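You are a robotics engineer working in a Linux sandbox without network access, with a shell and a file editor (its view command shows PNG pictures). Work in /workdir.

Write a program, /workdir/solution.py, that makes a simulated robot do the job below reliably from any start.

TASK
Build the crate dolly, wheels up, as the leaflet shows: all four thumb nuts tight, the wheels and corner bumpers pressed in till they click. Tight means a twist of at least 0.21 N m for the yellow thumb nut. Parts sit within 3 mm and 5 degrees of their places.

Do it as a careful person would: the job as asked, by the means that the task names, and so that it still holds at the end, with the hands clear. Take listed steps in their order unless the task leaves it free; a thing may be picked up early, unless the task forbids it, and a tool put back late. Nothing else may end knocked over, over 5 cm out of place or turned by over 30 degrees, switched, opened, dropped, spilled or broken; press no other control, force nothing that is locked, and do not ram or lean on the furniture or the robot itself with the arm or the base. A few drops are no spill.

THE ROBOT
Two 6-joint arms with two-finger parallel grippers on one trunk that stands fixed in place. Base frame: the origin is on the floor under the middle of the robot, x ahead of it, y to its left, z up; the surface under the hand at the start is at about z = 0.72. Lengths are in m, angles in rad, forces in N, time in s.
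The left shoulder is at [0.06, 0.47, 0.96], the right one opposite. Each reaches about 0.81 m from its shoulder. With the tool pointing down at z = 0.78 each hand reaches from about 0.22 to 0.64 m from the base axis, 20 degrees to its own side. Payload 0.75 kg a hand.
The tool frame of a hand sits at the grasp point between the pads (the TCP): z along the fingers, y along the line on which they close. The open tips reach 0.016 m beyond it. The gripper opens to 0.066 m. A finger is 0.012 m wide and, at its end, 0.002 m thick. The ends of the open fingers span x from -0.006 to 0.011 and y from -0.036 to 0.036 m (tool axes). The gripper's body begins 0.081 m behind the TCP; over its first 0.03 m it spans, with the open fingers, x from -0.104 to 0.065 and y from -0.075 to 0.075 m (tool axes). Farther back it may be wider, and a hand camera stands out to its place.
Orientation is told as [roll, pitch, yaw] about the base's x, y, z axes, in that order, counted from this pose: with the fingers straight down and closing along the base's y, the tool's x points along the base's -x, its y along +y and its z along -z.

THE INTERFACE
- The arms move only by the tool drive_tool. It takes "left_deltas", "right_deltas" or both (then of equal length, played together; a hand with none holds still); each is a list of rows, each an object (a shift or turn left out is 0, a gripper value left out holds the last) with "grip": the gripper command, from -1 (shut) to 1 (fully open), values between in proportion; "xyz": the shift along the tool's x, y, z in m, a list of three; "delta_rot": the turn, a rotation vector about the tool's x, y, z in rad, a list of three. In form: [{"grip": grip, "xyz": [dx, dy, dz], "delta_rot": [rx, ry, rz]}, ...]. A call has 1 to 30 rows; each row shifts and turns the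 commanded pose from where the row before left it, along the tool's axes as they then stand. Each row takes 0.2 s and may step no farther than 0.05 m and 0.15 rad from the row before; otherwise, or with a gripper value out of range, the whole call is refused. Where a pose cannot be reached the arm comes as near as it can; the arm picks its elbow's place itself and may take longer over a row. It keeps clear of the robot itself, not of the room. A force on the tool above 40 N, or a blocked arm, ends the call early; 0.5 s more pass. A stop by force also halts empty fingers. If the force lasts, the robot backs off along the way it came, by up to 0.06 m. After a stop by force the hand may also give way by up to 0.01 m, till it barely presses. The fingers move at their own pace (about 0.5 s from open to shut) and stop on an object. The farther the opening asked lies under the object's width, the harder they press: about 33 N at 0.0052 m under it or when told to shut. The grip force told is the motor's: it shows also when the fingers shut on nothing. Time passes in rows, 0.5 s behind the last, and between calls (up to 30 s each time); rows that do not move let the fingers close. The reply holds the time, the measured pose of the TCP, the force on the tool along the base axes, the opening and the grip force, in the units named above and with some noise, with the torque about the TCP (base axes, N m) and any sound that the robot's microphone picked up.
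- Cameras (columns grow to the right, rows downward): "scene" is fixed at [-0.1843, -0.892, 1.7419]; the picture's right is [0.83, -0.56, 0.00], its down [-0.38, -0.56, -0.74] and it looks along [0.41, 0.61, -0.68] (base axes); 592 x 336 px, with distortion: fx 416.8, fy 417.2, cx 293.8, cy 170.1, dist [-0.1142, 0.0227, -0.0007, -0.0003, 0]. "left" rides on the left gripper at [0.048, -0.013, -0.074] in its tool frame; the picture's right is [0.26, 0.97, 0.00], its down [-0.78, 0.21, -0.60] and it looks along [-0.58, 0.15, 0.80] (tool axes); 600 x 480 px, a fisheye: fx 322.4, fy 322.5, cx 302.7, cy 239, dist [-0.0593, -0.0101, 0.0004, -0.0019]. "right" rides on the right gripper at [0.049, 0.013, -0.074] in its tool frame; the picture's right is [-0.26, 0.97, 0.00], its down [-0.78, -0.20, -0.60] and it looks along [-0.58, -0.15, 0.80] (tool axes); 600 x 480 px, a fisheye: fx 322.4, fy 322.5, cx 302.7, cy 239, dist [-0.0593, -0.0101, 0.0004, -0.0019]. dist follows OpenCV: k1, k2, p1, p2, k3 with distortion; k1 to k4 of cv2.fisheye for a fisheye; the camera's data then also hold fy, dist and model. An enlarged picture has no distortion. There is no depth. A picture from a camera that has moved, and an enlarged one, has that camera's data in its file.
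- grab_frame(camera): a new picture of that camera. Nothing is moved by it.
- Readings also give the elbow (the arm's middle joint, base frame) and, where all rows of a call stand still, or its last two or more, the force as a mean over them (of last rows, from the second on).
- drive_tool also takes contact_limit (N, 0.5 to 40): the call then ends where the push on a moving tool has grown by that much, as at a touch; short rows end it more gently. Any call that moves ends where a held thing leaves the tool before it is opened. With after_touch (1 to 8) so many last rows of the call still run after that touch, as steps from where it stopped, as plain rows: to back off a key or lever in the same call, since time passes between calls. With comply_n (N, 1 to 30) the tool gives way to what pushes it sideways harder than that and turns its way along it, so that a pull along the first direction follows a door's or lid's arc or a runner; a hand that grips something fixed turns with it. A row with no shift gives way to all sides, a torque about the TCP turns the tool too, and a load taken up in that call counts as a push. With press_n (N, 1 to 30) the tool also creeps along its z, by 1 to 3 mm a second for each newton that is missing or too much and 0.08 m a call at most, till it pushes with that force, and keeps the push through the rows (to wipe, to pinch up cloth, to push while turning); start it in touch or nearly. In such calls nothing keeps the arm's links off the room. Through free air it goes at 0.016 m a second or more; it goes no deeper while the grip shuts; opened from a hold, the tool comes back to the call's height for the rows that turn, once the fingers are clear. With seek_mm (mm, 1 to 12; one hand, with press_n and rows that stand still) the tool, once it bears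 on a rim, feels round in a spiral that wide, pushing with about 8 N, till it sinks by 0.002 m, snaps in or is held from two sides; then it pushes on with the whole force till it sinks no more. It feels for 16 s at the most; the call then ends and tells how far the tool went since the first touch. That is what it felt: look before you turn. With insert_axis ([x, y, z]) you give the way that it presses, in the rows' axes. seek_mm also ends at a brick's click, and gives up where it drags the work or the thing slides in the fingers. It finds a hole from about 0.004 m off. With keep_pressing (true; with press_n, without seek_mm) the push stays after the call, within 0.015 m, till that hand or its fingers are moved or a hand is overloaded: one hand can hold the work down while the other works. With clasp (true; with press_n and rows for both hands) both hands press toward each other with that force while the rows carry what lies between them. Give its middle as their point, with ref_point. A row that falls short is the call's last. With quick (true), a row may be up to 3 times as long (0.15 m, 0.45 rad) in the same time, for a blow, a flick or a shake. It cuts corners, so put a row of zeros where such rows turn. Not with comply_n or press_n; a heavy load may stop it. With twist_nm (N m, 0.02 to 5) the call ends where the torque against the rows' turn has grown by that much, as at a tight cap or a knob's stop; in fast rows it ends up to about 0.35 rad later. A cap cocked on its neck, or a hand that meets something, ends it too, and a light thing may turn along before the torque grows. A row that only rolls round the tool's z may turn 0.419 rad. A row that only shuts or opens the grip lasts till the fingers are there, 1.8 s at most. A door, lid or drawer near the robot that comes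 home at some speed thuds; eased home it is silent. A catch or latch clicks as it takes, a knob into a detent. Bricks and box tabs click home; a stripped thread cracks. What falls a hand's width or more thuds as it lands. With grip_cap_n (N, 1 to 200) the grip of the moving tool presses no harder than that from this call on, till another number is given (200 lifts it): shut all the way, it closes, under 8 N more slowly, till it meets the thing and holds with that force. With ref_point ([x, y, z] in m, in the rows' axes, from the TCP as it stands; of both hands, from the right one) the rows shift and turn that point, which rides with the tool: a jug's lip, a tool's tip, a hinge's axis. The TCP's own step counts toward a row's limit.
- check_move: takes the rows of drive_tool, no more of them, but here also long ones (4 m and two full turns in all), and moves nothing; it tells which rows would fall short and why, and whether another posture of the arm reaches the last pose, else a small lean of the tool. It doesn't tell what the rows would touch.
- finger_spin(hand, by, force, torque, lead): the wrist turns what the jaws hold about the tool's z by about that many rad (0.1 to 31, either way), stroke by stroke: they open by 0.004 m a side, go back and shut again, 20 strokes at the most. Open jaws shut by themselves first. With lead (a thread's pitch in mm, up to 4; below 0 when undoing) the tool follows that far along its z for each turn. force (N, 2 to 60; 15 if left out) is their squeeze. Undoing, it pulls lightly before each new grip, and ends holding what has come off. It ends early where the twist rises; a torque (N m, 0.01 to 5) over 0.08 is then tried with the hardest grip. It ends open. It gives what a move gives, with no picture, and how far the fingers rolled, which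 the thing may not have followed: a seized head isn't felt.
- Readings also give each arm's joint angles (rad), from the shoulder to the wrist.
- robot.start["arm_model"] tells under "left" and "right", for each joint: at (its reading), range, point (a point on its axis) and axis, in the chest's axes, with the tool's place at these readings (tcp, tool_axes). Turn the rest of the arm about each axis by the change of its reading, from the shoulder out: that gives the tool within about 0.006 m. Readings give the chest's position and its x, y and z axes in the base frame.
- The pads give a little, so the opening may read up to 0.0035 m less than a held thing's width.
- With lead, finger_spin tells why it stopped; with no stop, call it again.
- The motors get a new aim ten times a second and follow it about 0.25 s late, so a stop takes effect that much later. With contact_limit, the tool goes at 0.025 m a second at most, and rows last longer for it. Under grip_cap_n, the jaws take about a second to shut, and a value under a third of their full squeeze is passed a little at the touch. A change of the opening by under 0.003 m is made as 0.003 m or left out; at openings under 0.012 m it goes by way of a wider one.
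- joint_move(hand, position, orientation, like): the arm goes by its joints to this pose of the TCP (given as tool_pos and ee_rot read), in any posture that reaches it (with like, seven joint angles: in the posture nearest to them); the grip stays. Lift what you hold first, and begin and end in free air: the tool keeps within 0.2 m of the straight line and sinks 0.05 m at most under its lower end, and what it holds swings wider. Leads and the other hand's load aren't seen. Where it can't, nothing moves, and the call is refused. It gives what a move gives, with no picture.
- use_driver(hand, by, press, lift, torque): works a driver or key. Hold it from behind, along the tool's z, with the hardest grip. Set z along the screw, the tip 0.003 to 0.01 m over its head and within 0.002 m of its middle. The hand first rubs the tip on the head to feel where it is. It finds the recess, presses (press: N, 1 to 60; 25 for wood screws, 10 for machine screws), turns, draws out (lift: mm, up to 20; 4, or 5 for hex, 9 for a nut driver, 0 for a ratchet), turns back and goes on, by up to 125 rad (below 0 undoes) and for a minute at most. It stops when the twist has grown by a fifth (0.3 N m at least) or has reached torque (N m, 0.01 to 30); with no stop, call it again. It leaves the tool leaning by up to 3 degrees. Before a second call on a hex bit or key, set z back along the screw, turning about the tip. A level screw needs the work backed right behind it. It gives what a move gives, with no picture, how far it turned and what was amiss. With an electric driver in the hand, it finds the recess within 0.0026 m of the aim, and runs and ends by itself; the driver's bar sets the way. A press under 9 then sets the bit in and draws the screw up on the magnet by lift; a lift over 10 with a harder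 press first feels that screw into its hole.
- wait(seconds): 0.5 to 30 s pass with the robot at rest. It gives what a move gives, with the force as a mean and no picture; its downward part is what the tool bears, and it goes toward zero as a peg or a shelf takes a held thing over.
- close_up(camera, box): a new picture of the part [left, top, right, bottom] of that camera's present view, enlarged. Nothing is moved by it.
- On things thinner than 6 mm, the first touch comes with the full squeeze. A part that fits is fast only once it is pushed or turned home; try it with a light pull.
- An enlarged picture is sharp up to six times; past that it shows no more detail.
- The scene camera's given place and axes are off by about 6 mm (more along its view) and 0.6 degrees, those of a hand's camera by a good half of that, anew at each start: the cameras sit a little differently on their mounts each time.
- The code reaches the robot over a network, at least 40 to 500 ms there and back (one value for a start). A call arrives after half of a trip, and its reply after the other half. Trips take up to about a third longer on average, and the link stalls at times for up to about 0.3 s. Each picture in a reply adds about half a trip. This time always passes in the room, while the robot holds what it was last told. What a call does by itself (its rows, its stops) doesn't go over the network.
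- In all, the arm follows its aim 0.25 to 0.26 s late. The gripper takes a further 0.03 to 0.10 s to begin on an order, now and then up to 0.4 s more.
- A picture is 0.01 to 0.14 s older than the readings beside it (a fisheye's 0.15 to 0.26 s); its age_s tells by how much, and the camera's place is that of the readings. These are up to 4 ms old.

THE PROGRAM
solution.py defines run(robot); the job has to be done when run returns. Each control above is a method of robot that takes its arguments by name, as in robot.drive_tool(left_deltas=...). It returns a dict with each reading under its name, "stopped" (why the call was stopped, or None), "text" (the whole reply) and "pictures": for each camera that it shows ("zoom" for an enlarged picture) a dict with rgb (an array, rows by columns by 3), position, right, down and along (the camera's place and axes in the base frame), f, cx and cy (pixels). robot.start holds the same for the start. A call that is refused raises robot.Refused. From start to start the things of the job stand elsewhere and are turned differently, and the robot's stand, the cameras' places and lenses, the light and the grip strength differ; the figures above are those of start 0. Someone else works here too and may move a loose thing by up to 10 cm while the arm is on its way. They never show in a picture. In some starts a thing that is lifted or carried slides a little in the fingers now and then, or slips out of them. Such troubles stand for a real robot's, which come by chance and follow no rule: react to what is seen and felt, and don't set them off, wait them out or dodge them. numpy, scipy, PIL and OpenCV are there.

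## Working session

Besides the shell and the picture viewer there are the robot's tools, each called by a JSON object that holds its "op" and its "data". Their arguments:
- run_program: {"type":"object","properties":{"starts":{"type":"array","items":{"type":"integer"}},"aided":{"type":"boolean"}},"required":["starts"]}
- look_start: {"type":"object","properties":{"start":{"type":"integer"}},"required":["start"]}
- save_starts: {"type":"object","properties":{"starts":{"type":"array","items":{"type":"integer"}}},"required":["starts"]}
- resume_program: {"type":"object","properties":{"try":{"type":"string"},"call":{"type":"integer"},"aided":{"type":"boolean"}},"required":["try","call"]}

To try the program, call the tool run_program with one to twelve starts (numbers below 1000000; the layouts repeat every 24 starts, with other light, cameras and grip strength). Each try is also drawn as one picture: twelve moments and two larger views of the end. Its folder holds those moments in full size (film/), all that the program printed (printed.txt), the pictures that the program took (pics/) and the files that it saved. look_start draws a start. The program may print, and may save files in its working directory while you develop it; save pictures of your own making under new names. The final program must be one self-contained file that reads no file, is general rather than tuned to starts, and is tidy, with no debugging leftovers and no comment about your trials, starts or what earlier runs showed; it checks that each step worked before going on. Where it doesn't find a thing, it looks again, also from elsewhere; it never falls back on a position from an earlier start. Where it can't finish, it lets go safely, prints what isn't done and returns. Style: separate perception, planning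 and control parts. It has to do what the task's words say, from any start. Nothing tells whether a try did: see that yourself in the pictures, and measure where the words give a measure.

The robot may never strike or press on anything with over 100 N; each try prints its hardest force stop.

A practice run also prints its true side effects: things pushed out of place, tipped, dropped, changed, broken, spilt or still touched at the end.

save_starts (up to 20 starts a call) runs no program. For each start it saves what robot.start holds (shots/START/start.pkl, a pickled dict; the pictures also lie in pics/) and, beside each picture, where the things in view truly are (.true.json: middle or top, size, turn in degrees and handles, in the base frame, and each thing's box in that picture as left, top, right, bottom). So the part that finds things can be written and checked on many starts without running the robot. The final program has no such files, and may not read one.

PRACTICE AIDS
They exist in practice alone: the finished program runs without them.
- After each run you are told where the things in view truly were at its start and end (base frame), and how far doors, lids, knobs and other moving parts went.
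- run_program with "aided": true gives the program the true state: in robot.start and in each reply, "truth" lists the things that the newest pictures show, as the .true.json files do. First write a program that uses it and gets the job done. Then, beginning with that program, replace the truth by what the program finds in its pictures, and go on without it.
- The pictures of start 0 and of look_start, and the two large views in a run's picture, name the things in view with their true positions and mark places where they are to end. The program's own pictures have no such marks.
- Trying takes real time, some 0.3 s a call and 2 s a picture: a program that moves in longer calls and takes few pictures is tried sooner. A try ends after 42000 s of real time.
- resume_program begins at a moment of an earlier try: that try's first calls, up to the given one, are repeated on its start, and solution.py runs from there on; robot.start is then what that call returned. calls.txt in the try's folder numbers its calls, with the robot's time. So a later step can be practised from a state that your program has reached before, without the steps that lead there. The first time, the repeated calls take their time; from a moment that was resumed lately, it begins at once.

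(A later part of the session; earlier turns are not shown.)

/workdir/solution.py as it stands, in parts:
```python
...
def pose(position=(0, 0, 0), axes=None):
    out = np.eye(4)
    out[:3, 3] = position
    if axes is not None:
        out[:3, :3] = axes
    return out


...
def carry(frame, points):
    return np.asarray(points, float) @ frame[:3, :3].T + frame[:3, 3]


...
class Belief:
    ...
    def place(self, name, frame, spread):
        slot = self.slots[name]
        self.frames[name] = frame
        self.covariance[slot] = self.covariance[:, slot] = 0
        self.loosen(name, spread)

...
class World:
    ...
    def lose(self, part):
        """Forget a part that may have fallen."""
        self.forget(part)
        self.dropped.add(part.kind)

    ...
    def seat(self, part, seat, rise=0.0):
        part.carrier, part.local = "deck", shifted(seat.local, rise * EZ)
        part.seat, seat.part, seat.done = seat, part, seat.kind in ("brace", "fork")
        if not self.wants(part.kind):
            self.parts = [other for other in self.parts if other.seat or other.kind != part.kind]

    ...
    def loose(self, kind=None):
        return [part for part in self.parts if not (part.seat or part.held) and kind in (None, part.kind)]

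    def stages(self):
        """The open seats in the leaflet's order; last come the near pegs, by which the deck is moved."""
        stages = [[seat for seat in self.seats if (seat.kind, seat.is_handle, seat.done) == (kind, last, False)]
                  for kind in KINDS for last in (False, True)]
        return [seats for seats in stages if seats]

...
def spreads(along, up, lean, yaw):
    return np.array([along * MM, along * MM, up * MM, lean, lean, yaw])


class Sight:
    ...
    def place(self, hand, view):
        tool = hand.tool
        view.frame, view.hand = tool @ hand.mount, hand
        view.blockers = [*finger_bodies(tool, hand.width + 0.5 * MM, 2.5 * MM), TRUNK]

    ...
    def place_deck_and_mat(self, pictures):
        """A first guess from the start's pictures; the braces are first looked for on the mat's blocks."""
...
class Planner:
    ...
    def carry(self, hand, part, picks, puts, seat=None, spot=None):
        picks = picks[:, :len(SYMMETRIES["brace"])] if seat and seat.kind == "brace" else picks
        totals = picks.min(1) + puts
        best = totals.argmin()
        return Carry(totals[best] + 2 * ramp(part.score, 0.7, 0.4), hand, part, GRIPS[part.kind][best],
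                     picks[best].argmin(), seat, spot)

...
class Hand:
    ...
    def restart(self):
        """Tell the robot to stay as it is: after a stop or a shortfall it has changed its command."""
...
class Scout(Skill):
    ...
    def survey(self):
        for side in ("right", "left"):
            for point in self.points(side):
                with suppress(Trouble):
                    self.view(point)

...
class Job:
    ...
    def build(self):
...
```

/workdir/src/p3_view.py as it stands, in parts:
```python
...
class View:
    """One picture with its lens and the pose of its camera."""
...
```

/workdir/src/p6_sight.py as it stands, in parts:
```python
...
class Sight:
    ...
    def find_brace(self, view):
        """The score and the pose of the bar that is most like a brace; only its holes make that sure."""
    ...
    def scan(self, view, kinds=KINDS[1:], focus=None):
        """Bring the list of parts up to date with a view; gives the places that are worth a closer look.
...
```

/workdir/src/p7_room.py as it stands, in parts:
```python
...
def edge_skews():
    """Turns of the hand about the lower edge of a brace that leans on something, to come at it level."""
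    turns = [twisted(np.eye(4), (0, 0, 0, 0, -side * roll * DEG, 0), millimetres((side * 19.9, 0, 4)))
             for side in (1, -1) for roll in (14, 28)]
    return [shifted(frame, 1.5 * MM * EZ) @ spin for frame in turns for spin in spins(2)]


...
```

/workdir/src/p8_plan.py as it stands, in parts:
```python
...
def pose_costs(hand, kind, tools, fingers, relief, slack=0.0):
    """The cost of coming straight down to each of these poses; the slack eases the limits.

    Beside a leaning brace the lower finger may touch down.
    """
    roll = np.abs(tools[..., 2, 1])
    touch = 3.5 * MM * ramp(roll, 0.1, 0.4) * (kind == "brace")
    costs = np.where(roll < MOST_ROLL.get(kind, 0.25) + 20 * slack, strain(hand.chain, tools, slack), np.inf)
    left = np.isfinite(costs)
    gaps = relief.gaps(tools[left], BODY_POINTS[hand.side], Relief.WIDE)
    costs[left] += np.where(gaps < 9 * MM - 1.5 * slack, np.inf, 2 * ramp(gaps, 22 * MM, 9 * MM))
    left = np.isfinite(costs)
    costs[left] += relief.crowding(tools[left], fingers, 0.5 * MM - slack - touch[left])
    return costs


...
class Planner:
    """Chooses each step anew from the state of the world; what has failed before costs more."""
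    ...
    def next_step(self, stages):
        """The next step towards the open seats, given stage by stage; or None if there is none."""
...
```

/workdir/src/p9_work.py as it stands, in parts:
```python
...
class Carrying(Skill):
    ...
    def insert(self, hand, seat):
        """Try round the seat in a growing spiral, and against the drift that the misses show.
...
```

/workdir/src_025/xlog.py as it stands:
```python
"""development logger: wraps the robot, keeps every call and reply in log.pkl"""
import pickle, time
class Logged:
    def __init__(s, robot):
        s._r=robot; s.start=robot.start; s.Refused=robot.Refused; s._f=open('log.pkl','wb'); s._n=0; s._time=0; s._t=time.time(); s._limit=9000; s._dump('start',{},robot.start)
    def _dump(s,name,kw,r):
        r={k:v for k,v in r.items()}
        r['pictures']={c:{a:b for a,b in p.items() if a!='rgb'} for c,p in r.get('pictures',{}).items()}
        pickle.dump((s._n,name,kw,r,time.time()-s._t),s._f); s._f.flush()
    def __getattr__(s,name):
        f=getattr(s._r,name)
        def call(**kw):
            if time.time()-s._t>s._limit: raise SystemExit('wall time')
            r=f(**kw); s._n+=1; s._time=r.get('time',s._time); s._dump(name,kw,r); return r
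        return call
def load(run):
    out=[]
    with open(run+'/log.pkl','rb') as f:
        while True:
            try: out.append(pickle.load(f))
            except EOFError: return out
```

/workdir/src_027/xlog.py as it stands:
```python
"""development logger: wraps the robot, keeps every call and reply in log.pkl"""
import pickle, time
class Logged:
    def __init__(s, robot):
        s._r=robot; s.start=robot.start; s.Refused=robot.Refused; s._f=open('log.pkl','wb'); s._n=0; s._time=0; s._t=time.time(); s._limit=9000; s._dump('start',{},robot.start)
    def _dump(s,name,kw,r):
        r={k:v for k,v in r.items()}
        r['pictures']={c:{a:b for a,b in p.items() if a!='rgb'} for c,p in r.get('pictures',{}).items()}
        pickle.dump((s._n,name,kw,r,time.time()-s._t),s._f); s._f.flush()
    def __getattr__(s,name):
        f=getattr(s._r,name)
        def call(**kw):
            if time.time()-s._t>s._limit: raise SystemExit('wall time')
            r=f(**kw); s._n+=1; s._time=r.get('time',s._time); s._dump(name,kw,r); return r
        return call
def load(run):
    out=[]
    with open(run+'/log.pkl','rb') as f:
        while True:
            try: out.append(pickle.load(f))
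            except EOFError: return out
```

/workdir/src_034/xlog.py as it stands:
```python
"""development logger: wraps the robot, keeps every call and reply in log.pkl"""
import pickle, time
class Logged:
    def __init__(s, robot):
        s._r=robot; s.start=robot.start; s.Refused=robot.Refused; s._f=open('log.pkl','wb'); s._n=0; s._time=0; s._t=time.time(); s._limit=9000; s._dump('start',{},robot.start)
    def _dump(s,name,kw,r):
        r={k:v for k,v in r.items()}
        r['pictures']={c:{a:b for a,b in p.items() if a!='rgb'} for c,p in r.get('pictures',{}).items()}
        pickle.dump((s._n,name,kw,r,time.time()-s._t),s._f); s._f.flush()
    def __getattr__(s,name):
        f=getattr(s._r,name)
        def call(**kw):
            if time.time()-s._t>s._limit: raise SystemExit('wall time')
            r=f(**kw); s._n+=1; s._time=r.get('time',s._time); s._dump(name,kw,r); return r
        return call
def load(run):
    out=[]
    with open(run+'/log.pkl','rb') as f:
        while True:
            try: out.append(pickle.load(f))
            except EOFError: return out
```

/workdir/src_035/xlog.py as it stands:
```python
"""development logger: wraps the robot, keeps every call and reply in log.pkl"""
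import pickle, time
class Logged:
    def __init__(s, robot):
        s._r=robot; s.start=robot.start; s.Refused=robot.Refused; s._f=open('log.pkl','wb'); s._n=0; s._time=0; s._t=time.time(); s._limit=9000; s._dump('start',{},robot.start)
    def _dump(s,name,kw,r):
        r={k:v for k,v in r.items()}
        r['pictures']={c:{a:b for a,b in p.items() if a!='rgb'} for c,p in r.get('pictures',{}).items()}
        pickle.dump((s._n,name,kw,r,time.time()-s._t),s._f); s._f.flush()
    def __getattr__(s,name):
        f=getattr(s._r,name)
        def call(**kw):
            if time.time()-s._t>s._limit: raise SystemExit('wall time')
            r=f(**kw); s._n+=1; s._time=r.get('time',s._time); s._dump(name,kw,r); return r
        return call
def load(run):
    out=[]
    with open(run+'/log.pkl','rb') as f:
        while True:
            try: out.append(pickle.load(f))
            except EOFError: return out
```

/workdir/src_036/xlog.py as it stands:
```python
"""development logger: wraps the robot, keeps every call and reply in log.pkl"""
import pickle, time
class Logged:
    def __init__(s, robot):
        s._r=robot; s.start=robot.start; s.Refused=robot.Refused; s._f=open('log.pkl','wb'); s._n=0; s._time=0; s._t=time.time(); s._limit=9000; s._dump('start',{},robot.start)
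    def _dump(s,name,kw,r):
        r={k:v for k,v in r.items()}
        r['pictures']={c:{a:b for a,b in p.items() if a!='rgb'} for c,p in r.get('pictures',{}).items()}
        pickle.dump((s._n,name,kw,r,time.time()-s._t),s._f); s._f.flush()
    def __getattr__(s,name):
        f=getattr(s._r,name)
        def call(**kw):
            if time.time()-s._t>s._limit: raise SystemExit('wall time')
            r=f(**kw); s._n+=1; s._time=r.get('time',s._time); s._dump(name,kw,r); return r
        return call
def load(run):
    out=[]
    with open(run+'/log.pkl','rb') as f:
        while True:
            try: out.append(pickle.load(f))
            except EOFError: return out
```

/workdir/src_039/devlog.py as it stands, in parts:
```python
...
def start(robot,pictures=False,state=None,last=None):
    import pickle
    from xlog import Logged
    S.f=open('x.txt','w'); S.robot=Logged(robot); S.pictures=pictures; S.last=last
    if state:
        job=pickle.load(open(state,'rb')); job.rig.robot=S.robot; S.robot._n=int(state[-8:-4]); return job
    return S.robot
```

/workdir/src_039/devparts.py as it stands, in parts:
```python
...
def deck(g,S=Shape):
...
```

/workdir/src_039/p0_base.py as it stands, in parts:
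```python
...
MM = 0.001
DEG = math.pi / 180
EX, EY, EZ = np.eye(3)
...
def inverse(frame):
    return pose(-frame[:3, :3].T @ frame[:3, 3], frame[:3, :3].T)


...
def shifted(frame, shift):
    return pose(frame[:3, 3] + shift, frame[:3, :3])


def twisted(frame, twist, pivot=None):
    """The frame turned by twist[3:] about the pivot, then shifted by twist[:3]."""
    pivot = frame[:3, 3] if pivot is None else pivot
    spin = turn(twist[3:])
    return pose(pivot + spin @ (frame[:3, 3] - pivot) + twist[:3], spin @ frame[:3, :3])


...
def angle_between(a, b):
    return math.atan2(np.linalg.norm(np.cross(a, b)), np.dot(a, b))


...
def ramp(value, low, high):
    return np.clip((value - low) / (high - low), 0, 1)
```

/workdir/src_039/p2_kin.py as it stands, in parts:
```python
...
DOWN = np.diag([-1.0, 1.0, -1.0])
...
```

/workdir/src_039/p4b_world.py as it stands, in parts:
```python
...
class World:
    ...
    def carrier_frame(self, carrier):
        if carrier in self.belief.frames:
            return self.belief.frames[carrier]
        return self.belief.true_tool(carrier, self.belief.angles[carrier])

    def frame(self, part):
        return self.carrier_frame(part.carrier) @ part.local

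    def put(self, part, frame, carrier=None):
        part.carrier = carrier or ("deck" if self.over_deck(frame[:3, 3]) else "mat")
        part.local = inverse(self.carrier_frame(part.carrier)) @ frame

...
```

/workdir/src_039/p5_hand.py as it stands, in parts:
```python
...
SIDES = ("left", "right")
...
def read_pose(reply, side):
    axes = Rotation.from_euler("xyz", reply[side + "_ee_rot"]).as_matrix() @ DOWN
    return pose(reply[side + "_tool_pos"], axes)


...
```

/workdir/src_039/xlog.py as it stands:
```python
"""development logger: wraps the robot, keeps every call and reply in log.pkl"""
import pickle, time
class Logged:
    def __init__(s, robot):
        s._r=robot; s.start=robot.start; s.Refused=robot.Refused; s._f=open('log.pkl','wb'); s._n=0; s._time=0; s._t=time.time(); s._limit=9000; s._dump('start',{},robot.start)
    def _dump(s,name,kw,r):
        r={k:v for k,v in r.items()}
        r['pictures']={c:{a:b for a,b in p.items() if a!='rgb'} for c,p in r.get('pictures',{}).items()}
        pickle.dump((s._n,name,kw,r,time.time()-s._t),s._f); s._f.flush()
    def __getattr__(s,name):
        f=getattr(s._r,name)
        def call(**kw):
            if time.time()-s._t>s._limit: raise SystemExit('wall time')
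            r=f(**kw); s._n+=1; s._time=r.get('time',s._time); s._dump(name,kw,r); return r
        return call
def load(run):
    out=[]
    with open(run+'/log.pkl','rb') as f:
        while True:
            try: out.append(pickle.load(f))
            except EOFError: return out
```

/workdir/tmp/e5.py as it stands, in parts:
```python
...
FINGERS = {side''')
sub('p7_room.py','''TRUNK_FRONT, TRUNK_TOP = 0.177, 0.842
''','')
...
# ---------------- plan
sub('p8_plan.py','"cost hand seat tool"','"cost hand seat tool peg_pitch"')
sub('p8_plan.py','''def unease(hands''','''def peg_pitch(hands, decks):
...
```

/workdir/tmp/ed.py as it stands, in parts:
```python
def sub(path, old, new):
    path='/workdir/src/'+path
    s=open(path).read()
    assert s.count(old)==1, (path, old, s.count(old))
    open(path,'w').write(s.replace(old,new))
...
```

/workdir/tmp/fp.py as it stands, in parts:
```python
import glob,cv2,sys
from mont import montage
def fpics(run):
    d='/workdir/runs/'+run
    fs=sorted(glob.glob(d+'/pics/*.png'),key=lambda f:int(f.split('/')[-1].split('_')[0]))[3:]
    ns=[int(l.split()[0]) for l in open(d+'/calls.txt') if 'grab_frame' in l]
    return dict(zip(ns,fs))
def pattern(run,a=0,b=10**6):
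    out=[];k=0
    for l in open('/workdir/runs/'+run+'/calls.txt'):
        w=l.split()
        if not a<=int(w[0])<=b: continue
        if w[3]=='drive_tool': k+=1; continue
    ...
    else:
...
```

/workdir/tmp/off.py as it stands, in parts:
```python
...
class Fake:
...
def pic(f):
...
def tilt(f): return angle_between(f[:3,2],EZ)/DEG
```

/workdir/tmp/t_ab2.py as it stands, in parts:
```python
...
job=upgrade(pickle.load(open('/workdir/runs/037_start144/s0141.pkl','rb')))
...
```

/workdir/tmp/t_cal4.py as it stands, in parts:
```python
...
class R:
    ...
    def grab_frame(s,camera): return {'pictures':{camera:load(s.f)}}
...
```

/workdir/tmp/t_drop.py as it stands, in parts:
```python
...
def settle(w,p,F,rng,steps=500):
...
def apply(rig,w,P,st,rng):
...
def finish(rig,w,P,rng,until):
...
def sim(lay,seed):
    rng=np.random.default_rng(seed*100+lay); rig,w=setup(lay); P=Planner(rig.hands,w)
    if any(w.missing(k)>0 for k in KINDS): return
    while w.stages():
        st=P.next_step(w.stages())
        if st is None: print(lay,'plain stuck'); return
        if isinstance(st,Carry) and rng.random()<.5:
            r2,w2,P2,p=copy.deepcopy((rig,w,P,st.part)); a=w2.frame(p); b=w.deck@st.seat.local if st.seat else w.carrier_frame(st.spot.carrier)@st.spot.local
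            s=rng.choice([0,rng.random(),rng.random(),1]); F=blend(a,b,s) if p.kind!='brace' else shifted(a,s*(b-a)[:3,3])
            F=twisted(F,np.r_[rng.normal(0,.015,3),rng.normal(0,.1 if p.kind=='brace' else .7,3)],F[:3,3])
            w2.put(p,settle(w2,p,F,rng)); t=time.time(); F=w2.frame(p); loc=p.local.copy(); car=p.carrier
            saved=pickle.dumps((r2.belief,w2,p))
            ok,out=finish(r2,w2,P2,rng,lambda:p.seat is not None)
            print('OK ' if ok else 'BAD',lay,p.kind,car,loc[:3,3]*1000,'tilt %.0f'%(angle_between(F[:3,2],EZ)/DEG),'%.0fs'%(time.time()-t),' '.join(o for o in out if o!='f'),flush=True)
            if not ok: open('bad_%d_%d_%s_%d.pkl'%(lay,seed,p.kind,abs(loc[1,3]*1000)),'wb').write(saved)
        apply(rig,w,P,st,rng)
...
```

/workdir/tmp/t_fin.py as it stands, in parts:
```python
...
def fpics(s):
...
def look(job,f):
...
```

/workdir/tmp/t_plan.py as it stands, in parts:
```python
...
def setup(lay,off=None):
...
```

```bash
cd /workdir; cat > src/resumetail.py <<'E'


# development: begin in the middle of a try, with the near brace on and the other one lost
def begin(self):
    self.sight.place_deck_and_mat(self.rig.robot.start["pictures"])
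    b = self.rig.belief
    b.place("mat", pose(MAT_AT), spreads(5, 0.3, 0.0005, 0.005))
    w = self.world
    one, two = w.loose("brace")
    w.seat(one, w.seats[1])
    w.lose(two)
    for hand in self.rig.hands.values():
        hand.restart()
    self.scout.survey()
    w.last_seen["brace"] = carry(w.mat, np.array(LOST_AT))


Job.begin = begin
_checkpoint, _run = checkpoint, run


def checkpoint(job):
    _checkpoint(job)
    if job.world.stages()[0][0].kind != "brace":
        raise SystemExit


class Resumed:
    def __init__(s, robot):
        s._r = robot
        s.start = dict(robot.wait(seconds=0.5))
        s.start["pictures"] = {c: robot.grab_frame(camera=c)["pictures"][c] for c in ("scene", "left", "right")}
        s.start["arm_model"] = {"left": {"point": [0, [0.06, 0.47, 0]]}, "right": {"point": [0, [0.06, -0.47, 0]]}}
        s.start.setdefault("chest position", [0, 0, 0.96])

    def __getattr__(s, name):
        return getattr(s._r, name)


def run(robot):
    _run(Resumed(robot))
E
cat > mkres.sh <<'E'
#!/bin/bash
cd /workdir; python3 build.py dev; cat src/resumetail.py >> solution.py; echo "MAT_AT, LOST_AT = $1" >> solution.py
E
chmod +x mkres.sh; cp solution.py tmp/final_039.py; ./mkres.sh "(0.492,-0.081,0.726),(-0.1,0.13,0)"; python3 tmp/lint.py solution.py
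```

```text
3528 lines
once: ['__len__', '__str__']
undefined: ['refusal']
attr never read: ['Job']
twice: ['Job', 'checkpoint', 'run']
1335             note("  along", name, "%.2f sd %.2f prior %.2f" % (np.linalg.solve(fit.information + np.eye(6), fit.evidence)[:3] @ along * 1000, fit.vagueness(along) * 1000, math.sqrt(self.belief.spread(hand.side, name, fit.pivot)[1, 1]) * 1000))  #D
1588         note("ADMIT", kind, score, frame[:3, 3] * 1000, "tilt %.0f" % (angle_between(frame[:3, 2], EZ) / DEG), [seat.name for seat in seats])  #D
2616             note("STOP", [line for line in reply["text"].split("\n") if "out of reach" in line or line.startswith("stopped")])  #D
2674         note("go", hand.side, len(tools), goal[:3, 3] * 1000, "lean %.0f" % (angle_between(goal[:3, 2], -EZ) / DEG), "q", hand.q * 10, "miss", hand.miss(goal) * 1000)  #D
2858             note("  MISS", attempt, "offset", offset * 1000, "drift", drift * 1000, "landing", self.landing(part, seat) * 1000)  #D
3048                 note("  helper", helper.width * 1000, helper.force, helper.miss(self.world.deck @ peg_hold(helper, pitch)) * 1000)  #D
3106                 note("  free", free, hand.miss(self.tool(hand, seat, free)) * 1000, hand.force, -hand.torque[2] * -1)  #D
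3125             note("  turn %.2f lag %.0f twist %.2f" % (self.roll, (hand.goal - hand.q)[5] * 1000, twists[-1]), hand.force, hand.width * 1000, hand.miss(self.tool(hand, seat, self.roll))[:3] * 1000)  #D
3166             note("  press", force, hand.force, hand.torque, "miss", hand.miss(goal(0), (TIP_MIDDLE, 0, TIP)) * 1000, int(self.rig.clicked))  #D
3226         note("  lead", self.station(holds) * 1000, [(hand.miss(frames[-1] @ hold) * 1000, hand.force) for hand, hold in holds.items()])  #D
3240         note("  deck at", twist_between(resting, inverse(self.world.mat) @ self.world.deck) * 1000, "from", station * 1000)  #D
3356                 note("TROUBLE", trouble, "" if isinstance(trouble, Trouble) else __import__("traceback").format_exc())  #D
3450         return "carry %s %s %s grip %d cost %.1f to %s" % (step.hand.side, step.part.kind, step.part.local[:3, 3] * 1000, GRIPS[step.part.kind].index(step.grip), step.cost, step.seat.name if step.seat else (step.spot.carrier, step.spot.local[:3, 3] * 1000))  #D
3451     return "fasten %s %s %s cost %.1f" % (step.hand.side, step.seat.kind, step.seat.name, step.cost) if isinstance(step, Fasten) else str(step)  #D
3472     print(LOG["robot"]._n, *['%.2f' % x if isinstance(x, (float, np.floating)) else x for x in a], file=LOG["f"], flush=True)
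```

{"op": "resume_program", "data": {"try": "039_start176", "call": 81}}

```text
start 176: the program ran to its end; ended at 497 s after 204 calls; force stops 0; side effects: none; picture: runs/041_start176/film.png
truly, at the start (base frame, m): dolly brace middle [0.357, 0.092, 0.74], turned -90.0 degrees; dolly brace middle [0.357, -0.252, 0.74], turned -90.0 degrees; wheel fork middle [0.465, 0.178, 0.747], turned -90.0 degrees; wheel fork middle [0.604, 0.18, 0.747], turned 81.0 degrees; wheel fork middle [0.465, -0.338, 0.747], turned -90.0 degrees; wheel fork middle [0.601, -0.339, 0.747], turned 84.0 degrees; yellow thumb nut middle [0.646, 0.397, 0.728], turned -13.0 degrees; dolly wheel middle [0.51, 0.305, 0.745], turned -168.0 degrees; corner bumper middle [0.574, 0.412, 0.73], turned 60.0 degrees; yellow thumb nut middle [0.403, 0.305, 0.734], turned -116.0 degrees; dolly wheel middle [0.656, 0.273, 0.745], turned 71.0 degrees; corner bumper middle [0.597, 0.313, 0.736], turned -90.0 degrees; yellow thumb nut middle [0.427, -0.405, 0.734], turned -90.0 degrees; dolly wheel middle [0.507, -0.408, 0.751], turned -90.0 degrees; corner bumper middle [0.539, -0.507, 0.735], turned 172.0 degrees; yellow thumb nut middle [0.336, -0.508, 0.731], turned 143.0 degrees
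truly, at the end (base frame, m): dolly brace middle [0.465, -0.024, 0.748], turned -90.0 degrees; dolly brace middle [0.332, -0.023, 0.754], turned -90.0 degrees; wheel fork middle [0.421, 0.251, 0.747], turned -90.0 degrees; wheel fork middle [0.351, 0.277, 0.747], turned 180.0 degrees; wheel fork middle [0.601, -0.339, 0.747], turned 84.0 degrees; yellow thumb nut middle [0.646, 0.397, 0.728], turned -13.0 degrees; dolly wheel middle [0.51, 0.305, 0.745], turned -168.0 degrees; corner bumper middle [0.574, 0.412, 0.73], turned 60.0 degrees; yellow thumb nut middle [0.403, 0.305, 0.734], turned -116.0 degrees; dolly wheel middle [0.656, 0.273, 0.745], turned 73.0 degrees; corner bumper middle [0.597, 0.313, 0.736], turned -90.0 degrees; dolly wheel middle [0.507, -0.408, 0.751], turned -90.0 degrees; corner bumper middle [0.539, -0.507, 0.735], turned 172.0 degrees; yellow thumb nut middle [0.336, -0.508, 0.731], turned 143.0 degrees; dolly wheel middle [0.697, -0.392, 0.739], turned 165.0 degrees; corner bumper middle [0.631, -0.473, 0.736], turned 62.0 degrees
Not done: far left fork, far left nut, far left wheel, far left bumper, far right fork, far right nut, far right wheel, far right bumper, near left fork, near left nut, near left wheel, near left bumper, near right fork, near right nut, near right wheel, near right bumper
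Setback (1 x): stopped in row 9 (right hand): the held thing left the tool.
stopped early
```

```bash
cd /workdir; grep -v "anchor\|CHECKPOINT\| go \|calibrate\|refit [fnwb][ouh]\|ADMIT [fnw]\|ADMIT bu\|lower\|along\|lead\|hint" runs/041_start176/x.txt | cut -c1-170 | head -60; ./mkres.sh "(0.492,0.020,0.726),(-0.1,-0.15,0)"
```

```text
37 SEARCH brace 0
41 ADMIT brace 0.74 [405.9  39.9 742. ] tilt 48 []
41 STEP carry right brace [-87.1 120.7  16. ] grip 5 cost 8.1 to ('deck', array([-12., -40.,   4.]))
45   refit brace 0.73 301 [ 0.8  0.2 -1.3  2.6 -9.   0.3]
45   refit brace 0.73 306 [-0.1  0.1  0.1 -1.1 -8.6 -0.6]
47   refit brace 0.69 278 [ 0.1  0.2  0.1  1.6 -2.2 -2.4]
47   refit brace 0.67 275 [ 0.  -0.   0.   0.2  2.4  0.1]
51   at grip [-0.9 -1.9 -4.4 -3.3  7.5 -4.1]
52   gripped 39.60 30.70
54 STOP ['stopped in row 9 (right hand): the held thing left the tool; the commanded pose is now the measured one']
55 TROUBLE stopped in row 9 (right hand): the held thing left the tool 
55 SEARCH brace 0
58 ADMIT brace 0.65 [402.  -35.1 738.4] tilt 39 []
58 STEP carry right brace [-90.4  45.1  12.4] grip 5 cost 7.8 to ('deck', array([-12., -40.,   4.]))
62   refit brace 0.67 291 [-0.   0.3  0.1  2.6  3.4  0. ]
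62   refit brace 0.66 300 [-0.1 -0.4  0.2  0.7 -3.1 -0.2]
64   refit brace 0.79 258 [ 0.   0.7 -0.1 -1.4 -3.  -1. ]
64   refit brace 0.79 260 [-0.   0.  -0.   0.1 -5.9 -0.1]
68   at grip [-1.1 -0.9 -3.1 -4.1  2.6 -2.8]
69   gripped 40.00 30.70
74   refit brace 0.58 261 [  0.3  -1.3   3.2   9.3 -33.4   6.4]
80   refit brace 0.85 268 [ 0.1 -0.7 -3.7  3.7  0.6 -0.7]
80   refit brace 0.85 265 [-0.  -0.  -0.   0.4  0.2 -0. ]
80 STEP carry left fork [-54.3 258.1   0.4] grip 0 cost 1.4 to ('mat', array([-100.,  330.,    0.]))
90   at grip [ 0.6  1.   0.1  1.6 -0.3  4.9]
91   gripped 32.40 31.30
101 STEP carry left fork [140.3 256.1  -0.5] grip 8 cost 8.8 to ('mat', array([-140.,  385.,    0.]))
111   at grip [ 0.8  1.1 -1.1  4.7 -1.4  2.9]
112   gripped 32.40 31.30
121 STEP Shift(station=(-0.094, 0.055), pitch=8)
138   pegs [11.2, 11.2]
147   deck at [-0.4  0.9  0.6 -1.7  8.2  3.5] from [-93.1  54.6]
147 STEP carry right brace [-11.8 -39.3   4.8] grip 6 cost 1.2 to far
151   refit brace 0.82 245 [-0.  -0.1  0.3 -0.1 -0.4  0.1]
151   refit brace 0.83 245 [-0.  -0.   0.  -0.1  1.1  0. ]
153   refit brace 0.79 256 [ 0.1  0.  -0.1 -0.5 -2.3  0.2]
153   refit brace 0.79 259 [ 0.  -0.  -0.   0.1 -1.9  0.1]
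158   at grip [ 0.4  0.8  0.6  4.5 -4.3 -0.8]
159   gripped 39.60 30.70
163   refit brace 0.66 238 [ 0.1 -0.9  0.9  4.   5.   1.4]
165   refit brace 0.67 241 [ 0.  -0.  -0.1 -1.4 -8.6 -0.5]
171   lined up [ 0.2 -0.5 -0.  -1.7 -2.5 -0.3]
173   refit brace 0.66 238 [-0.  -0.   0.1  1.3  2.6 -0. ]
173   down [ 3.3 26.2 11.9] [1.9 1.4 8.1]
173   MISS 0 offset [0. 0. 0.] drift [-0. -0. -0.] landing [ 3.   1.2 26.2]
175   refit brace 0.70 244 [ 0.   0.   0.1  3.   4.5 -0.7]
183   lined up [-0.7 -1.  -1.2 -2.9  1.1 -2.8]
185   refit brace 0.68 244 [-0.  -0.1  0.  -0.4  0.5 -0.4]
185   down [ 3.1 26.3 17.1] [ 8.7  8.  10.1]
185   MISS 1 offset [-0.5  0.5  0. ] drift [1.2 0.5 0. ] landing [ 1.1  2.9 26.3]
187   refit brace 0.69 247 [ 0.   0.1  0.   1.9  1.1 -0.4]
191   lined up [ 0.  -0.1  0.1  3.7 -1.9 -1.7]
196   refit brace 0.82 222 [ 0.  -0.  -0.1  4.1 -8.8 -0.6]
196   down [0.5 0.5 7.3] [3.8 3.  5.4]
199   refit brace 0.84 226 [ 0.3  1.5  0.1  0.4 -6.8 -1.7]
199   verify brace far [1.5 0.1 7. ]
3528 lines
```

{"op": "resume_program", "data": {"try": "039_start171", "call": 80}}

```text
start 171: the program ran to its end; ended at 441 s after 178 calls; force stops 0; side effects: none; picture: runs/042_start171/film.png
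truly, at the start (base frame, m): dolly brace middle [0.357, 0.192, 0.74], turned -90.0 degrees; dolly brace middle [0.357, -0.152, 0.74], turned -90.0 degrees; wheel fork middle [0.465, 0.32, 0.747], turned 17.0 degrees; wheel fork middle [0.593, 0.278, 0.747], turned -90.0 degrees; wheel fork middle [0.465, -0.238, 0.747], turned -90.0 degrees; wheel fork middle [0.632, -0.248, 0.747], turned -80.0 degrees; yellow thumb nut middle [0.548, 0.519, 0.728], turned 76.0 degrees; dolly wheel middle [0.464, 0.417, 0.745], turned 83.0 degrees; corner bumper middle [0.467, 0.498, 0.73], turned -68.0 degrees; yellow thumb nut middle [0.523, 0.428, 0.734], turned 78.0 degrees; dolly wheel middle [0.595, 0.358, 0.745], turned 167.0 degrees; corner bumper middle [0.597, 0.413, 0.736], turned -90.0 degrees; yellow thumb nut middle [0.427, -0.305, 0.734], turned -90.0 degrees; dolly wheel middle [0.507, -0.308, 0.751], turned -90.0 degrees; corner bumper middle [0.413, -0.392, 0.736], turned -114.0 degrees; yellow thumb nut middle [0.671, -0.387, 0.731], turned -89.0 degrees
truly, at the end (base frame, m): dolly brace middle [0.336, -0.004, 0.754], turned -90.0 degrees; dolly brace middle [0.468, -0.004, 0.748], turned -90.0 degrees; wheel fork middle [0.465, 0.32, 0.747], turned 17.0 degrees; wheel fork middle [0.593, 0.278, 0.747], turned -90.0 degrees; wheel fork middle [0.581, -0.365, 0.747], turned -90.0 degrees; wheel fork middle [0.632, -0.248, 0.747], turned -80.0 degrees; yellow thumb nut middle [0.548, 0.519, 0.728], turned 76.0 degrees; dolly wheel middle [0.464, 0.417, 0.745], turned 84.0 degrees; corner bumper middle [0.467, 0.498, 0.73], turned -68.0 degrees; yellow thumb nut middle [0.523, 0.428, 0.734], turned 78.0 degrees; dolly wheel middle [0.595, 0.358, 0.745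], turned 168.0 degrees; corner bumper middle [0.597, 0.413, 0.736], turned -90.0 degrees; yellow thumb nut middle [0.427, -0.305, 0.734], turned -90.0 degrees; dolly wheel middle [0.507, -0.308, 0.751], turned -90.0 degrees; corner bumper middle [0.413, -0.392, 0.736], turned -114.0 degrees; yellow thumb nut middle [0.671, -0.387, 0.731], turned -89.0 degrees
Not done: far left fork, far left nut, far left wheel, far left bumper, far right fork, far right nut, far right wheel, far right bumper, near left fork, near left nut, near left wheel, near left bumper, near right fork, near right nut, near right wheel, near right bumper
stopped early
```

```bash
cd /workdir; grep "STEP\|SEARCH\|ADMIT brace\|TROUBLE\|STOP\|grip\|MISS\|verify" runs/042_start171/x.txt | cut -c1-150 | head -40; cd tmp; python3 - <<'E'
from xlog import load
import numpy as np
np.set_printoptions(precision=1,suppress=True,linewidth=200)
for n,name,kw,r,t in load('/workdir/runs/041_start176'):
    if (46<=n<=55 or 63<=n<=73) and 'right_width' in r: print(n,name,len(kw.get('right_deltas',[])),np.array(r['right_tool_pos'])*1000,np.array(r['right_ee_rot'])*57.3,r['right_contact_force'],r['right_width'],r['right_finger_force'],r.get('heard'))
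E
```

```text
37 SEARCH brace 0
42 ADMIT brace 0.73 [ 387.1 -136.7  732.9] tilt 20 []
42 STEP Nudge(cost=np.float64(7.991872155466773), hand=<p10_job.Hand object at 0x7f2537a341a0>, part=<p10_job.Part object at 0x7f2537a59c80>, start=ar
51 SEARCH brace 0
54 ADMIT brace 0.68 [ 388.4 -179.1  733.3] tilt 19 []
54 STEP carry right brace [-104.8 -198.9    7.3] grip 5 cost 5.6 to ('mat', array([-135., -172.,   10.]))
63   at grip [-0.9 -0.4 -3.1  1.9  1.6  9.3]
64   gripped 39.70 26.00
75 STEP carry right brace [-134.3 -172.4   10.8] grip 7 cost 3.1 to ('deck', array([-12., -65.,   4.]))
81   at grip [ 0.  -0.5 -0.2  2.2 -0.2  2.4]
82   gripped 39.70 25.80
94 STEP carry right fork [ -55.7 -258.     0.1] grip 0 cost 1.2 to ('mat', array([  60., -385.,    0.]))
105   at grip [-1.   1.  -0.8  1.9  3.4 -1.3]
106   gripped 32.50 25.60
115 STEP Shift(station=(-0.094, -0.022), pitch=8)
144 STEP carry left brace [-11.  -67.3   5. ] grip 7 cost 1.4 to far
155   at grip [-0.4 -0.4  0.9 -0.4 -0.9  0. ]
156   gripped 39.70 26.00
173   verify brace far [0.6 0.8 5.2]Traceback (most recent call last):
  File "<stdin>", line 1, in <module>
ModuleNotFoundError: No module named 'xlog'
```

```bash
cd /workdir/tmp; cat > t_rd.py <<'E'
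import sys; sys.path.insert(0,'/workdir/src')
from xlog import load
import numpy as np
np.set_printoptions(precision=1,suppress=True,linewidth=200)
s=sys.argv[2]
for n,name,kw,r,t in load('/workdir/runs/'+sys.argv[1]):
    if any(int(a.split('-')[0])<=n<=int(a.split('-')[1]) for a in sys.argv[3:]) and s+'_width' in r: print(n,name,len(kw.get(s+'_deltas',[])),np.array(r[s+'_tool_pos'])*1000,np.array(r[s+'_ee_rot'])*57.3,r[s+'_contact_force'],r[s+'_width'],r[s+'_finger_force'],r.get('heard'))
E
python3 t_rd.py 041_start176 right 48-54 66-70; python3 t_rd.py 042_start171 right 61-65;  python3 t_rd.py 042_start171 left 46-51; python3 fp.py 039_start174 p | grep -o ".\{60\}J[0-9]\{3,4\}.\{40\}"
```

```text
48 drive_tool 2 [398.   24.7 765.2] [-35.4  -1.4  88.2] [-4.1, -8.1, 3.3] 0.0544 0.0 None
49 drive_tool 4 [397.8  25.5 758.2] [-35.5  -1.4  88.2] [-5.5, -12.2, 7.0] 0.0544 0.1 None
50 drive_tool 2 [397.9  26.3 758.2] [-35.8  -1.6  88.4] [-2.9, -3.8, 8.8] 0.0544 0.1 None
51 drive_tool 2 [398.   27.1 757.9] [-35.9  -1.8  88.4] [-2.6, -6.2, 12.0] 0.0536 0.1 None
52 drive_tool 1 [396.5  26.7 754.3] [-35.6  -1.9  88.1] [-2.3, -4.0, 7.4] 0.0396 30.7 None
53 drive_tool 5 [394.6  23.3 774.5] [-35.2  -1.5  87.8] [7.6, 14.3, -10.4] 0.0396 30.5 None
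54 drive_tool 16 [454.3 -58.8 829.4] [-17.9   6.3  83.5] [1.0, 2.4, -1.3] 0.0 24.2 None
66 drive_tool 5 [396.2 -49.7 754.6] [-26.2  -0.8  88.6] [-3.8, -6.1, 7.4] 0.0544 0.1 None
67 drive_tool 2 [396.3 -49.5 754.5] [-26.1  -1.   88.5] [-4.3, -5.2, 8.5] 0.0544 0.0 None
68 drive_tool 2 [396.4 -49.4 754.5] [-26.1  -1.   88.5] [-3.9, -6.4, 10.0] 0.0544 0.1 None
69 drive_tool 1 [394.9 -49.1 751.8] [-26.1  -1.1  88. ] [-5.1, -8.3, 5.0] 0.04 30.7 None
70 drive_tool 5 [394.3 -52.  774.7] [-25.7  -0.8  87.8] [6.7, 11.4, -9.4] 0.04 30.6 None
61 drive_tool 4 [ 391.6 -199.5  747.2] [15.1  1.7 94.1] [-7.4, -7.0, 10.6] 0.0539 0.1 None
62 drive_tool 2 [ 392.1 -199.1  747. ] [15.   1.8 93.5] [-9.9, -6.9, 15.0] 0.0531 0.0 None
63 drive_tool 2 [ 392.1 -199.   746.8] [15.   1.9 93.5] [-8.5, -7.1, 16.7] 0.0531 0.2 None
64 drive_tool 1 [ 393.3 -198.8  744.9] [14.7  1.7 93.8] [-7.8, -5.6, 12.7] 0.0397 26.0 None
65 drive_tool 5 [ 392.  -200.2  768.9] [15.   2.2 93.9] [4.0, 2.9, -9.4] 0.0397 25.7 None
46 drive_tool 1 [383.1  25.  793.9] [  0.6  -8.5 -82.2] [-5.5, 9.7, 2.6] 0.0 20.4 None
47 drive_tool 5 [387.1  25.4 764. ] [ -1.   -8.5 -82.1] [-5.1, 7.5, 2.4] 0.0 20.2 None
48 drive_tool 2 [387.1  25.7 760. ] [ -1.   -8.4 -82.1] [-7.0, 8.9, 2.6] 0.0 20.1 None
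49 drive_tool 5 [387.8  25.  748.9] [ -0.9  -8.6 -81.9] [-4.6, 4.2, 2.9] 0.0 20.3 None
50 drive_tool 17 [390.  -17.6 747.4] [ -0.8  -8.4 -81.6] [-7.7, 14.2, 3.5] 0.0 20.0 None
51 drive_tool 8 [389.9 -16.7 796.5] [ -0.8  -8.  -81.6] [0.0, -0.7, -6.1] 0.0 20.1 None
3 5d 769 771 6d 778 2d 781 2d 784 13d 798 800 8d 809 811 7d J819 820 3d J824 826 12d 839 841 5d 847 849 
005 7d 1013 1015 10d 1026 1027 4d 1032 1034 7d 1042 1044 4d J1049 1051 2d 1054 3d 1058 14d 1073 1075 6d 1
```

```bash
cd /workdir/tmp; ls ../runs/039_start174; ls ../runs/039_start174/pics | wc -l; python3 fp.py 039_start174 p 780 860;  python3 fp.py 039_start174 p 1020 1080; sed -n '812,825p;1045,1050p' ../runs/039_start174/calls.txt | tr '\n' ';'; python3 fp.py 039_start174 4 809 811 820 826 1034 1042 1044 1051
```

```text
calls.txt
film
film.png
pics
printed.txt
solution.py
432
781 2d 784 13d 798 800 8d 809 811 7d J819 820 3d J824 826 12d 839 841 5d 847 849 6d 856 2d 859
6d 1026 1027 4d 1032 1034 7d 1042 1044 4d J1049 1051 2d 1054 3d 1058 14d 1073 1075
812 1269.0 s drive_tool;813 1269.9 s drive_tool;814 1271.5 s drive_tool;815 1273.1 s drive_tool;816 1274.7 s drive_tool;817 1276.3 s drive_tool;818 1279.0 s drive_tool;819 1279.8 s joint_move;820 1279.8 s grab_frame;821 1286.4 s drive_tool;822 1287.6 s drive_tool;823 1289.8 s drive_tool;824 1290.6 s joint_move;825 1294.9 s drive_tool;1045 1626.5 s drive_tool;1046 1628.3 s drive_tool;1047 1629.1 s drive_tool;1048 1631.5 s drive_tool;1049 1632.3 s joint_move;1050 1633.6 s drive_tool;
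```

View /workdir/tmp/a.png

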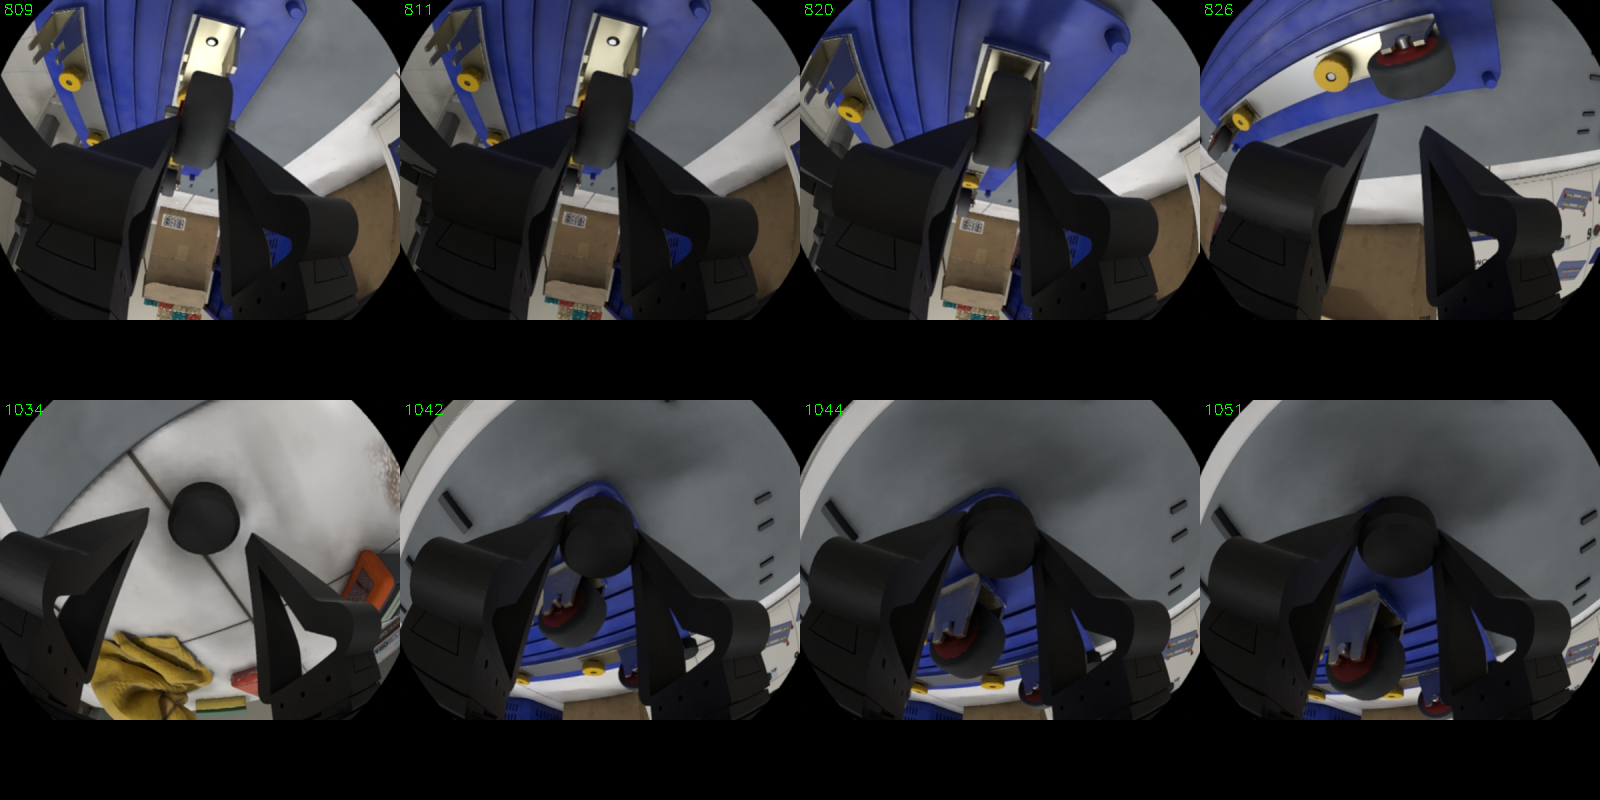

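```bash
cd /workdir/tmp; python3 - <<'E'
from ed import *
sub('p7_room.py','shifted(frame, 1.5 * MM * EZ) @ spin','shifted(frame, 0.5 * MM * EZ) @ spin')
sub('p8_plan.py','touch = 3.5 * MM * ramp(roll, 0.1, 0.4)','touch = 4.5 * MM * ramp(roll, 0.1, 0.45)')
E
cat > t_dropb.py <<'E'
"""planner on fallen braces only"""
from t_drop import *
def sim(lay,seed):
    rng=np.random.default_rng(seed*100+lay); rig,w=setup(lay); P=Planner(rig.hands,w)
    while w.stages()[0][0].kind=='brace':
        st=P.next_step(w.stages())
        if st is None: print(lay,'plain stuck'); return
        if isinstance(st,Carry) and st.part.kind=='brace':
            r2,w2,P2,p=copy.deepcopy((rig,w,P,st.part)); a=w2.frame(p); b=w.deck@st.seat.local if st.seat else w.carrier_frame(st.spot.carrier)@st.spot.local
            s=rng.choice([rng.random()*.5,rng.random()]); F=shifted(a,s*(b-a)[:3,3])
            F=twisted(F,np.r_[rng.normal(0,.008,3),rng.normal(0,.05,3)],F[:3,3]); p.tumbled=True
            w2.put(p,settle(w2,p,F,rng)); t=time.time(); F=w2.frame(p); loc=p.local.copy(); car=p.carrier; stn=np.array(P2.station)*1000
            saved=pickle.dumps((r2.belief,w2,p))
            ok,out=finish(r2,w2,P2,rng,lambda:w2.stages()[0][0].kind!='brace')
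            print('OK ' if ok else 'BAD',lay,stn,car,loc[:3,3]*1000,'tilt %.0f'%(angle_between(F[:3,2],EZ)/DEG),'%.0fs'%(time.time()-t),' '.join(o for o in out if o!='f'),flush=True)
            if not ok: open('bad_%d_%d_%s_%d.pkl'%(lay,seed,p.kind,abs(loc[1,3]*1000)),'wb').write(saved)
        apply(rig,w,P,st,rng)
for a in sys.argv[2:]: sim(int(a),int(sys.argv[1]))
E
sed -i 's/unit(d)\*18\*MM,np.cross(EZ,unit(d))\*(1.0 if p.kind==.fork. and F\[2,2\]<.5 else .1)/d-unit(d)*10*MM,np.cross(EZ,unit(d))*(1.0 if p.kind=="fork" and F[2,2]<.5 else .1*(p.kind!="brace"))/' t_drop.py
(timeout 550 python3 t_dropb.py 1 $(seq 0 11) > d1.txt 2>&1 & timeout 550 python3 t_dropb.py 1 $(seq 12 23) > d2.txt 2>&1; wait); cat d1.txt d2.txt | wc -l; cat d1.txt d2.txt | grep "BAD\||\|NUDGE\|Error\|line\|stuck" | cut -c1-200
```

```text
64
OK  1 [40.  0.] deck [-51.  90.  13.] tilt 41 1s NUDGEbr>t20 Lbr Rbr
OK  5 [-94.  22.] mat [  10. -377.    0.] tilt 1 0s NUDGEbr>t0 Rbr@d!8 Lbr
OK  7 [40.  0.] mat [-110. -169.    8.] tilt 15 1s NUDGEbr>t17 Rbr@d!9 Rfo@m <<-94,0>> Lbr
OK  8 [-94. -33.] deck [-2. -5.  4.] tilt 1 1s NUDGEbr>t2 Rbr
OK  9 [40.  0.] mat [-109. -117.   13.] tilt 7 1s Lbr NUDGEbr>t19 NUDGEbr>t20 Rbr
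OK  12 [-94. -22.] mat [   1. -376.    0.] tilt 0 0s NUDGEbr>t0 Rbr
OK  16 [-94. -22.] deck [-20. -42.   4.] tilt 1 1s NUDGEbr>t2 Rbr
OK  17 [40.  0.] mat [-89. 139.  14.] tilt 47 1s NUDGEbr>t50 Rbr@d!16 Rbr
OK  21 [40.  0.] mat [-112. -106.   10.] tilt 4 2s Lbr NUDGEbr>t3 NUDGEbr>t21 NUDGEbr>t21 Rbr@d Lwh@m <<-94,11>> Rbr
OK  22 [40.  0.] mat [-110. -145.    9.] tilt 13 2s Rbr NUDGEbr>t15 Rbr@d Lfo@m Lfo@m <<-94,55>> Rbr
```

```bash
cd /workdir/tmp; (timeout 550 sh -c 'for s in 2 3; do python3 t_dropb.py $s $(seq 0 23); done' > d1.txt 2>&1 & timeout 550 sh -c 'for s in 4 5; do python3 t_dropb.py $s $(seq 0 23); done' > d2.txt 2>&1; wait); cat d1.txt d2.txt | wc -l; cat d1.txt d2.txt | grep "BAD\||\|Error\|line\|stuck" | cut -c1-200; tail -4 t_plan.py | cut -c1-200
```

```text
256
OK  15 [-94. -22.] deck [27.  1.  4.] tilt 10 2s | | Rbr@d!12 Rbr
OK  22 [40.  0.] deck [-30.  33.   5.] tilt 10 1s <<-94,55>> | | Rbr
    print(lay,OFF[lay] if off is None else off,'%.0fs n%d top%.0f'%(time.time()-t,n,max(rises)*1000),' '.join(out),flush=True)
if __name__=='__main__':
    for a in sys.argv[1:]:
        a=a.split(':'); sim(int(a[0]),OFF[int(a[1])] if len(a)>1 else None)
```

```bash
cd /workdir/tmp; cat > t_fb2.py <<'E'
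"""find_brace: misses and false alarms on the survey pictures"""
from off import *
np.set_printoptions(precision=0,suppress=True,linewidth=200)
from t_fin import look
import fp
base=pickle.load(open('/workdir/shots/176/start.pkl','rb'))
mounts={s:inverse(read_pose(base,s))@View(base['pictures'][s]).frame for s in SIDES}
for s in map(int,sys.argv[1:]):
    d='/workdir/runs/039_start%d'%s; P=fp.fpics('039_start%d'%s); r=Fake(); r.start=dict(base)
    r.start['pictures']={c:pic(d+'/pics/000_%s.png'%c) for c in('scene','left','right')}
    for c in SIDES:
        T=View(r.start['pictures'][c]).frame@inverse(mounts[c]); r.start[c+'_tool_pos']=T[:3,3]; r.start[c+'_ee_rot']=Rotation.from_matrix(T[:3,:3]@DOWN).as_euler('xyz')
    job=Job(r); job.sight.place_deck_and_mat(r.start['pictures']); w=job.world; ns=list(P)[:16]
    for n in ns: job.sight.scan(look(job,P[n]))
    fa=[]; hit=[]
    for k,n in enumerate(ns):
        v=look(job,P[n]); fa.append(job.sight.find_brace(v)[0])
        if k in(1,9):
            keep=w.parts; w.parts=[p for p in keep if p.kind!='brace']; sc,F=job.sight.find_brace(v); w.parts=keep
            hit.append('%.2f %s t%.0f'%(sc,(inverse(w.mat)@F)[:3,3]*1000,tilt(F)))
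    print(s,'false',np.sort(fa)[-3:]*100,hit,flush=True)
E
(timeout 560 python3 t_fb2.py 165 166 167 168 > d1.txt 2>&1 & timeout 560 python3 t_fb2.py 169 170 173 175 > d2.txt 2>&1; wait); cat d1.txt d2.txt
```

```text
165 false [27. 85. 93.] ['0.92 [-135. -172.   10.] t0', '0.85 [-135.  172.   10.] t0']
166 false [46. 93. 96.] ['0.95 [-135. -172.   10.] t0', '0.80 [-135.  172.    9.] t1']
167 false [21. 85. 95.] ['0.86 [-135. -173.   10.] t1', '0.96 [-135.  172.   10.] t0']
168 false [51. 82. 94.] ['0.74 [-132. -175.    5.] t6', '0.73 [-133.  175.    6.] t6']
169 false [72. 82. 92.] ['0.68 [-132. -175.    3.] t8', '0.73 [-131.  176.    4.] t18']
170 false [49. 81. 88.] ['0.84 [-135. -172.    9.] t4', '0.85 [-135.  172.    9.] t5']
173 false [22. 85. 95.] ['0.82 [-135. -172.   10.] t1', '0.87 [-135.  172.   10.] t1']
175 false [21. 86. 95.] ['0.87 [-135. -172.   10.] t1', '0.93 [-135.  173.   10.] t0']
```

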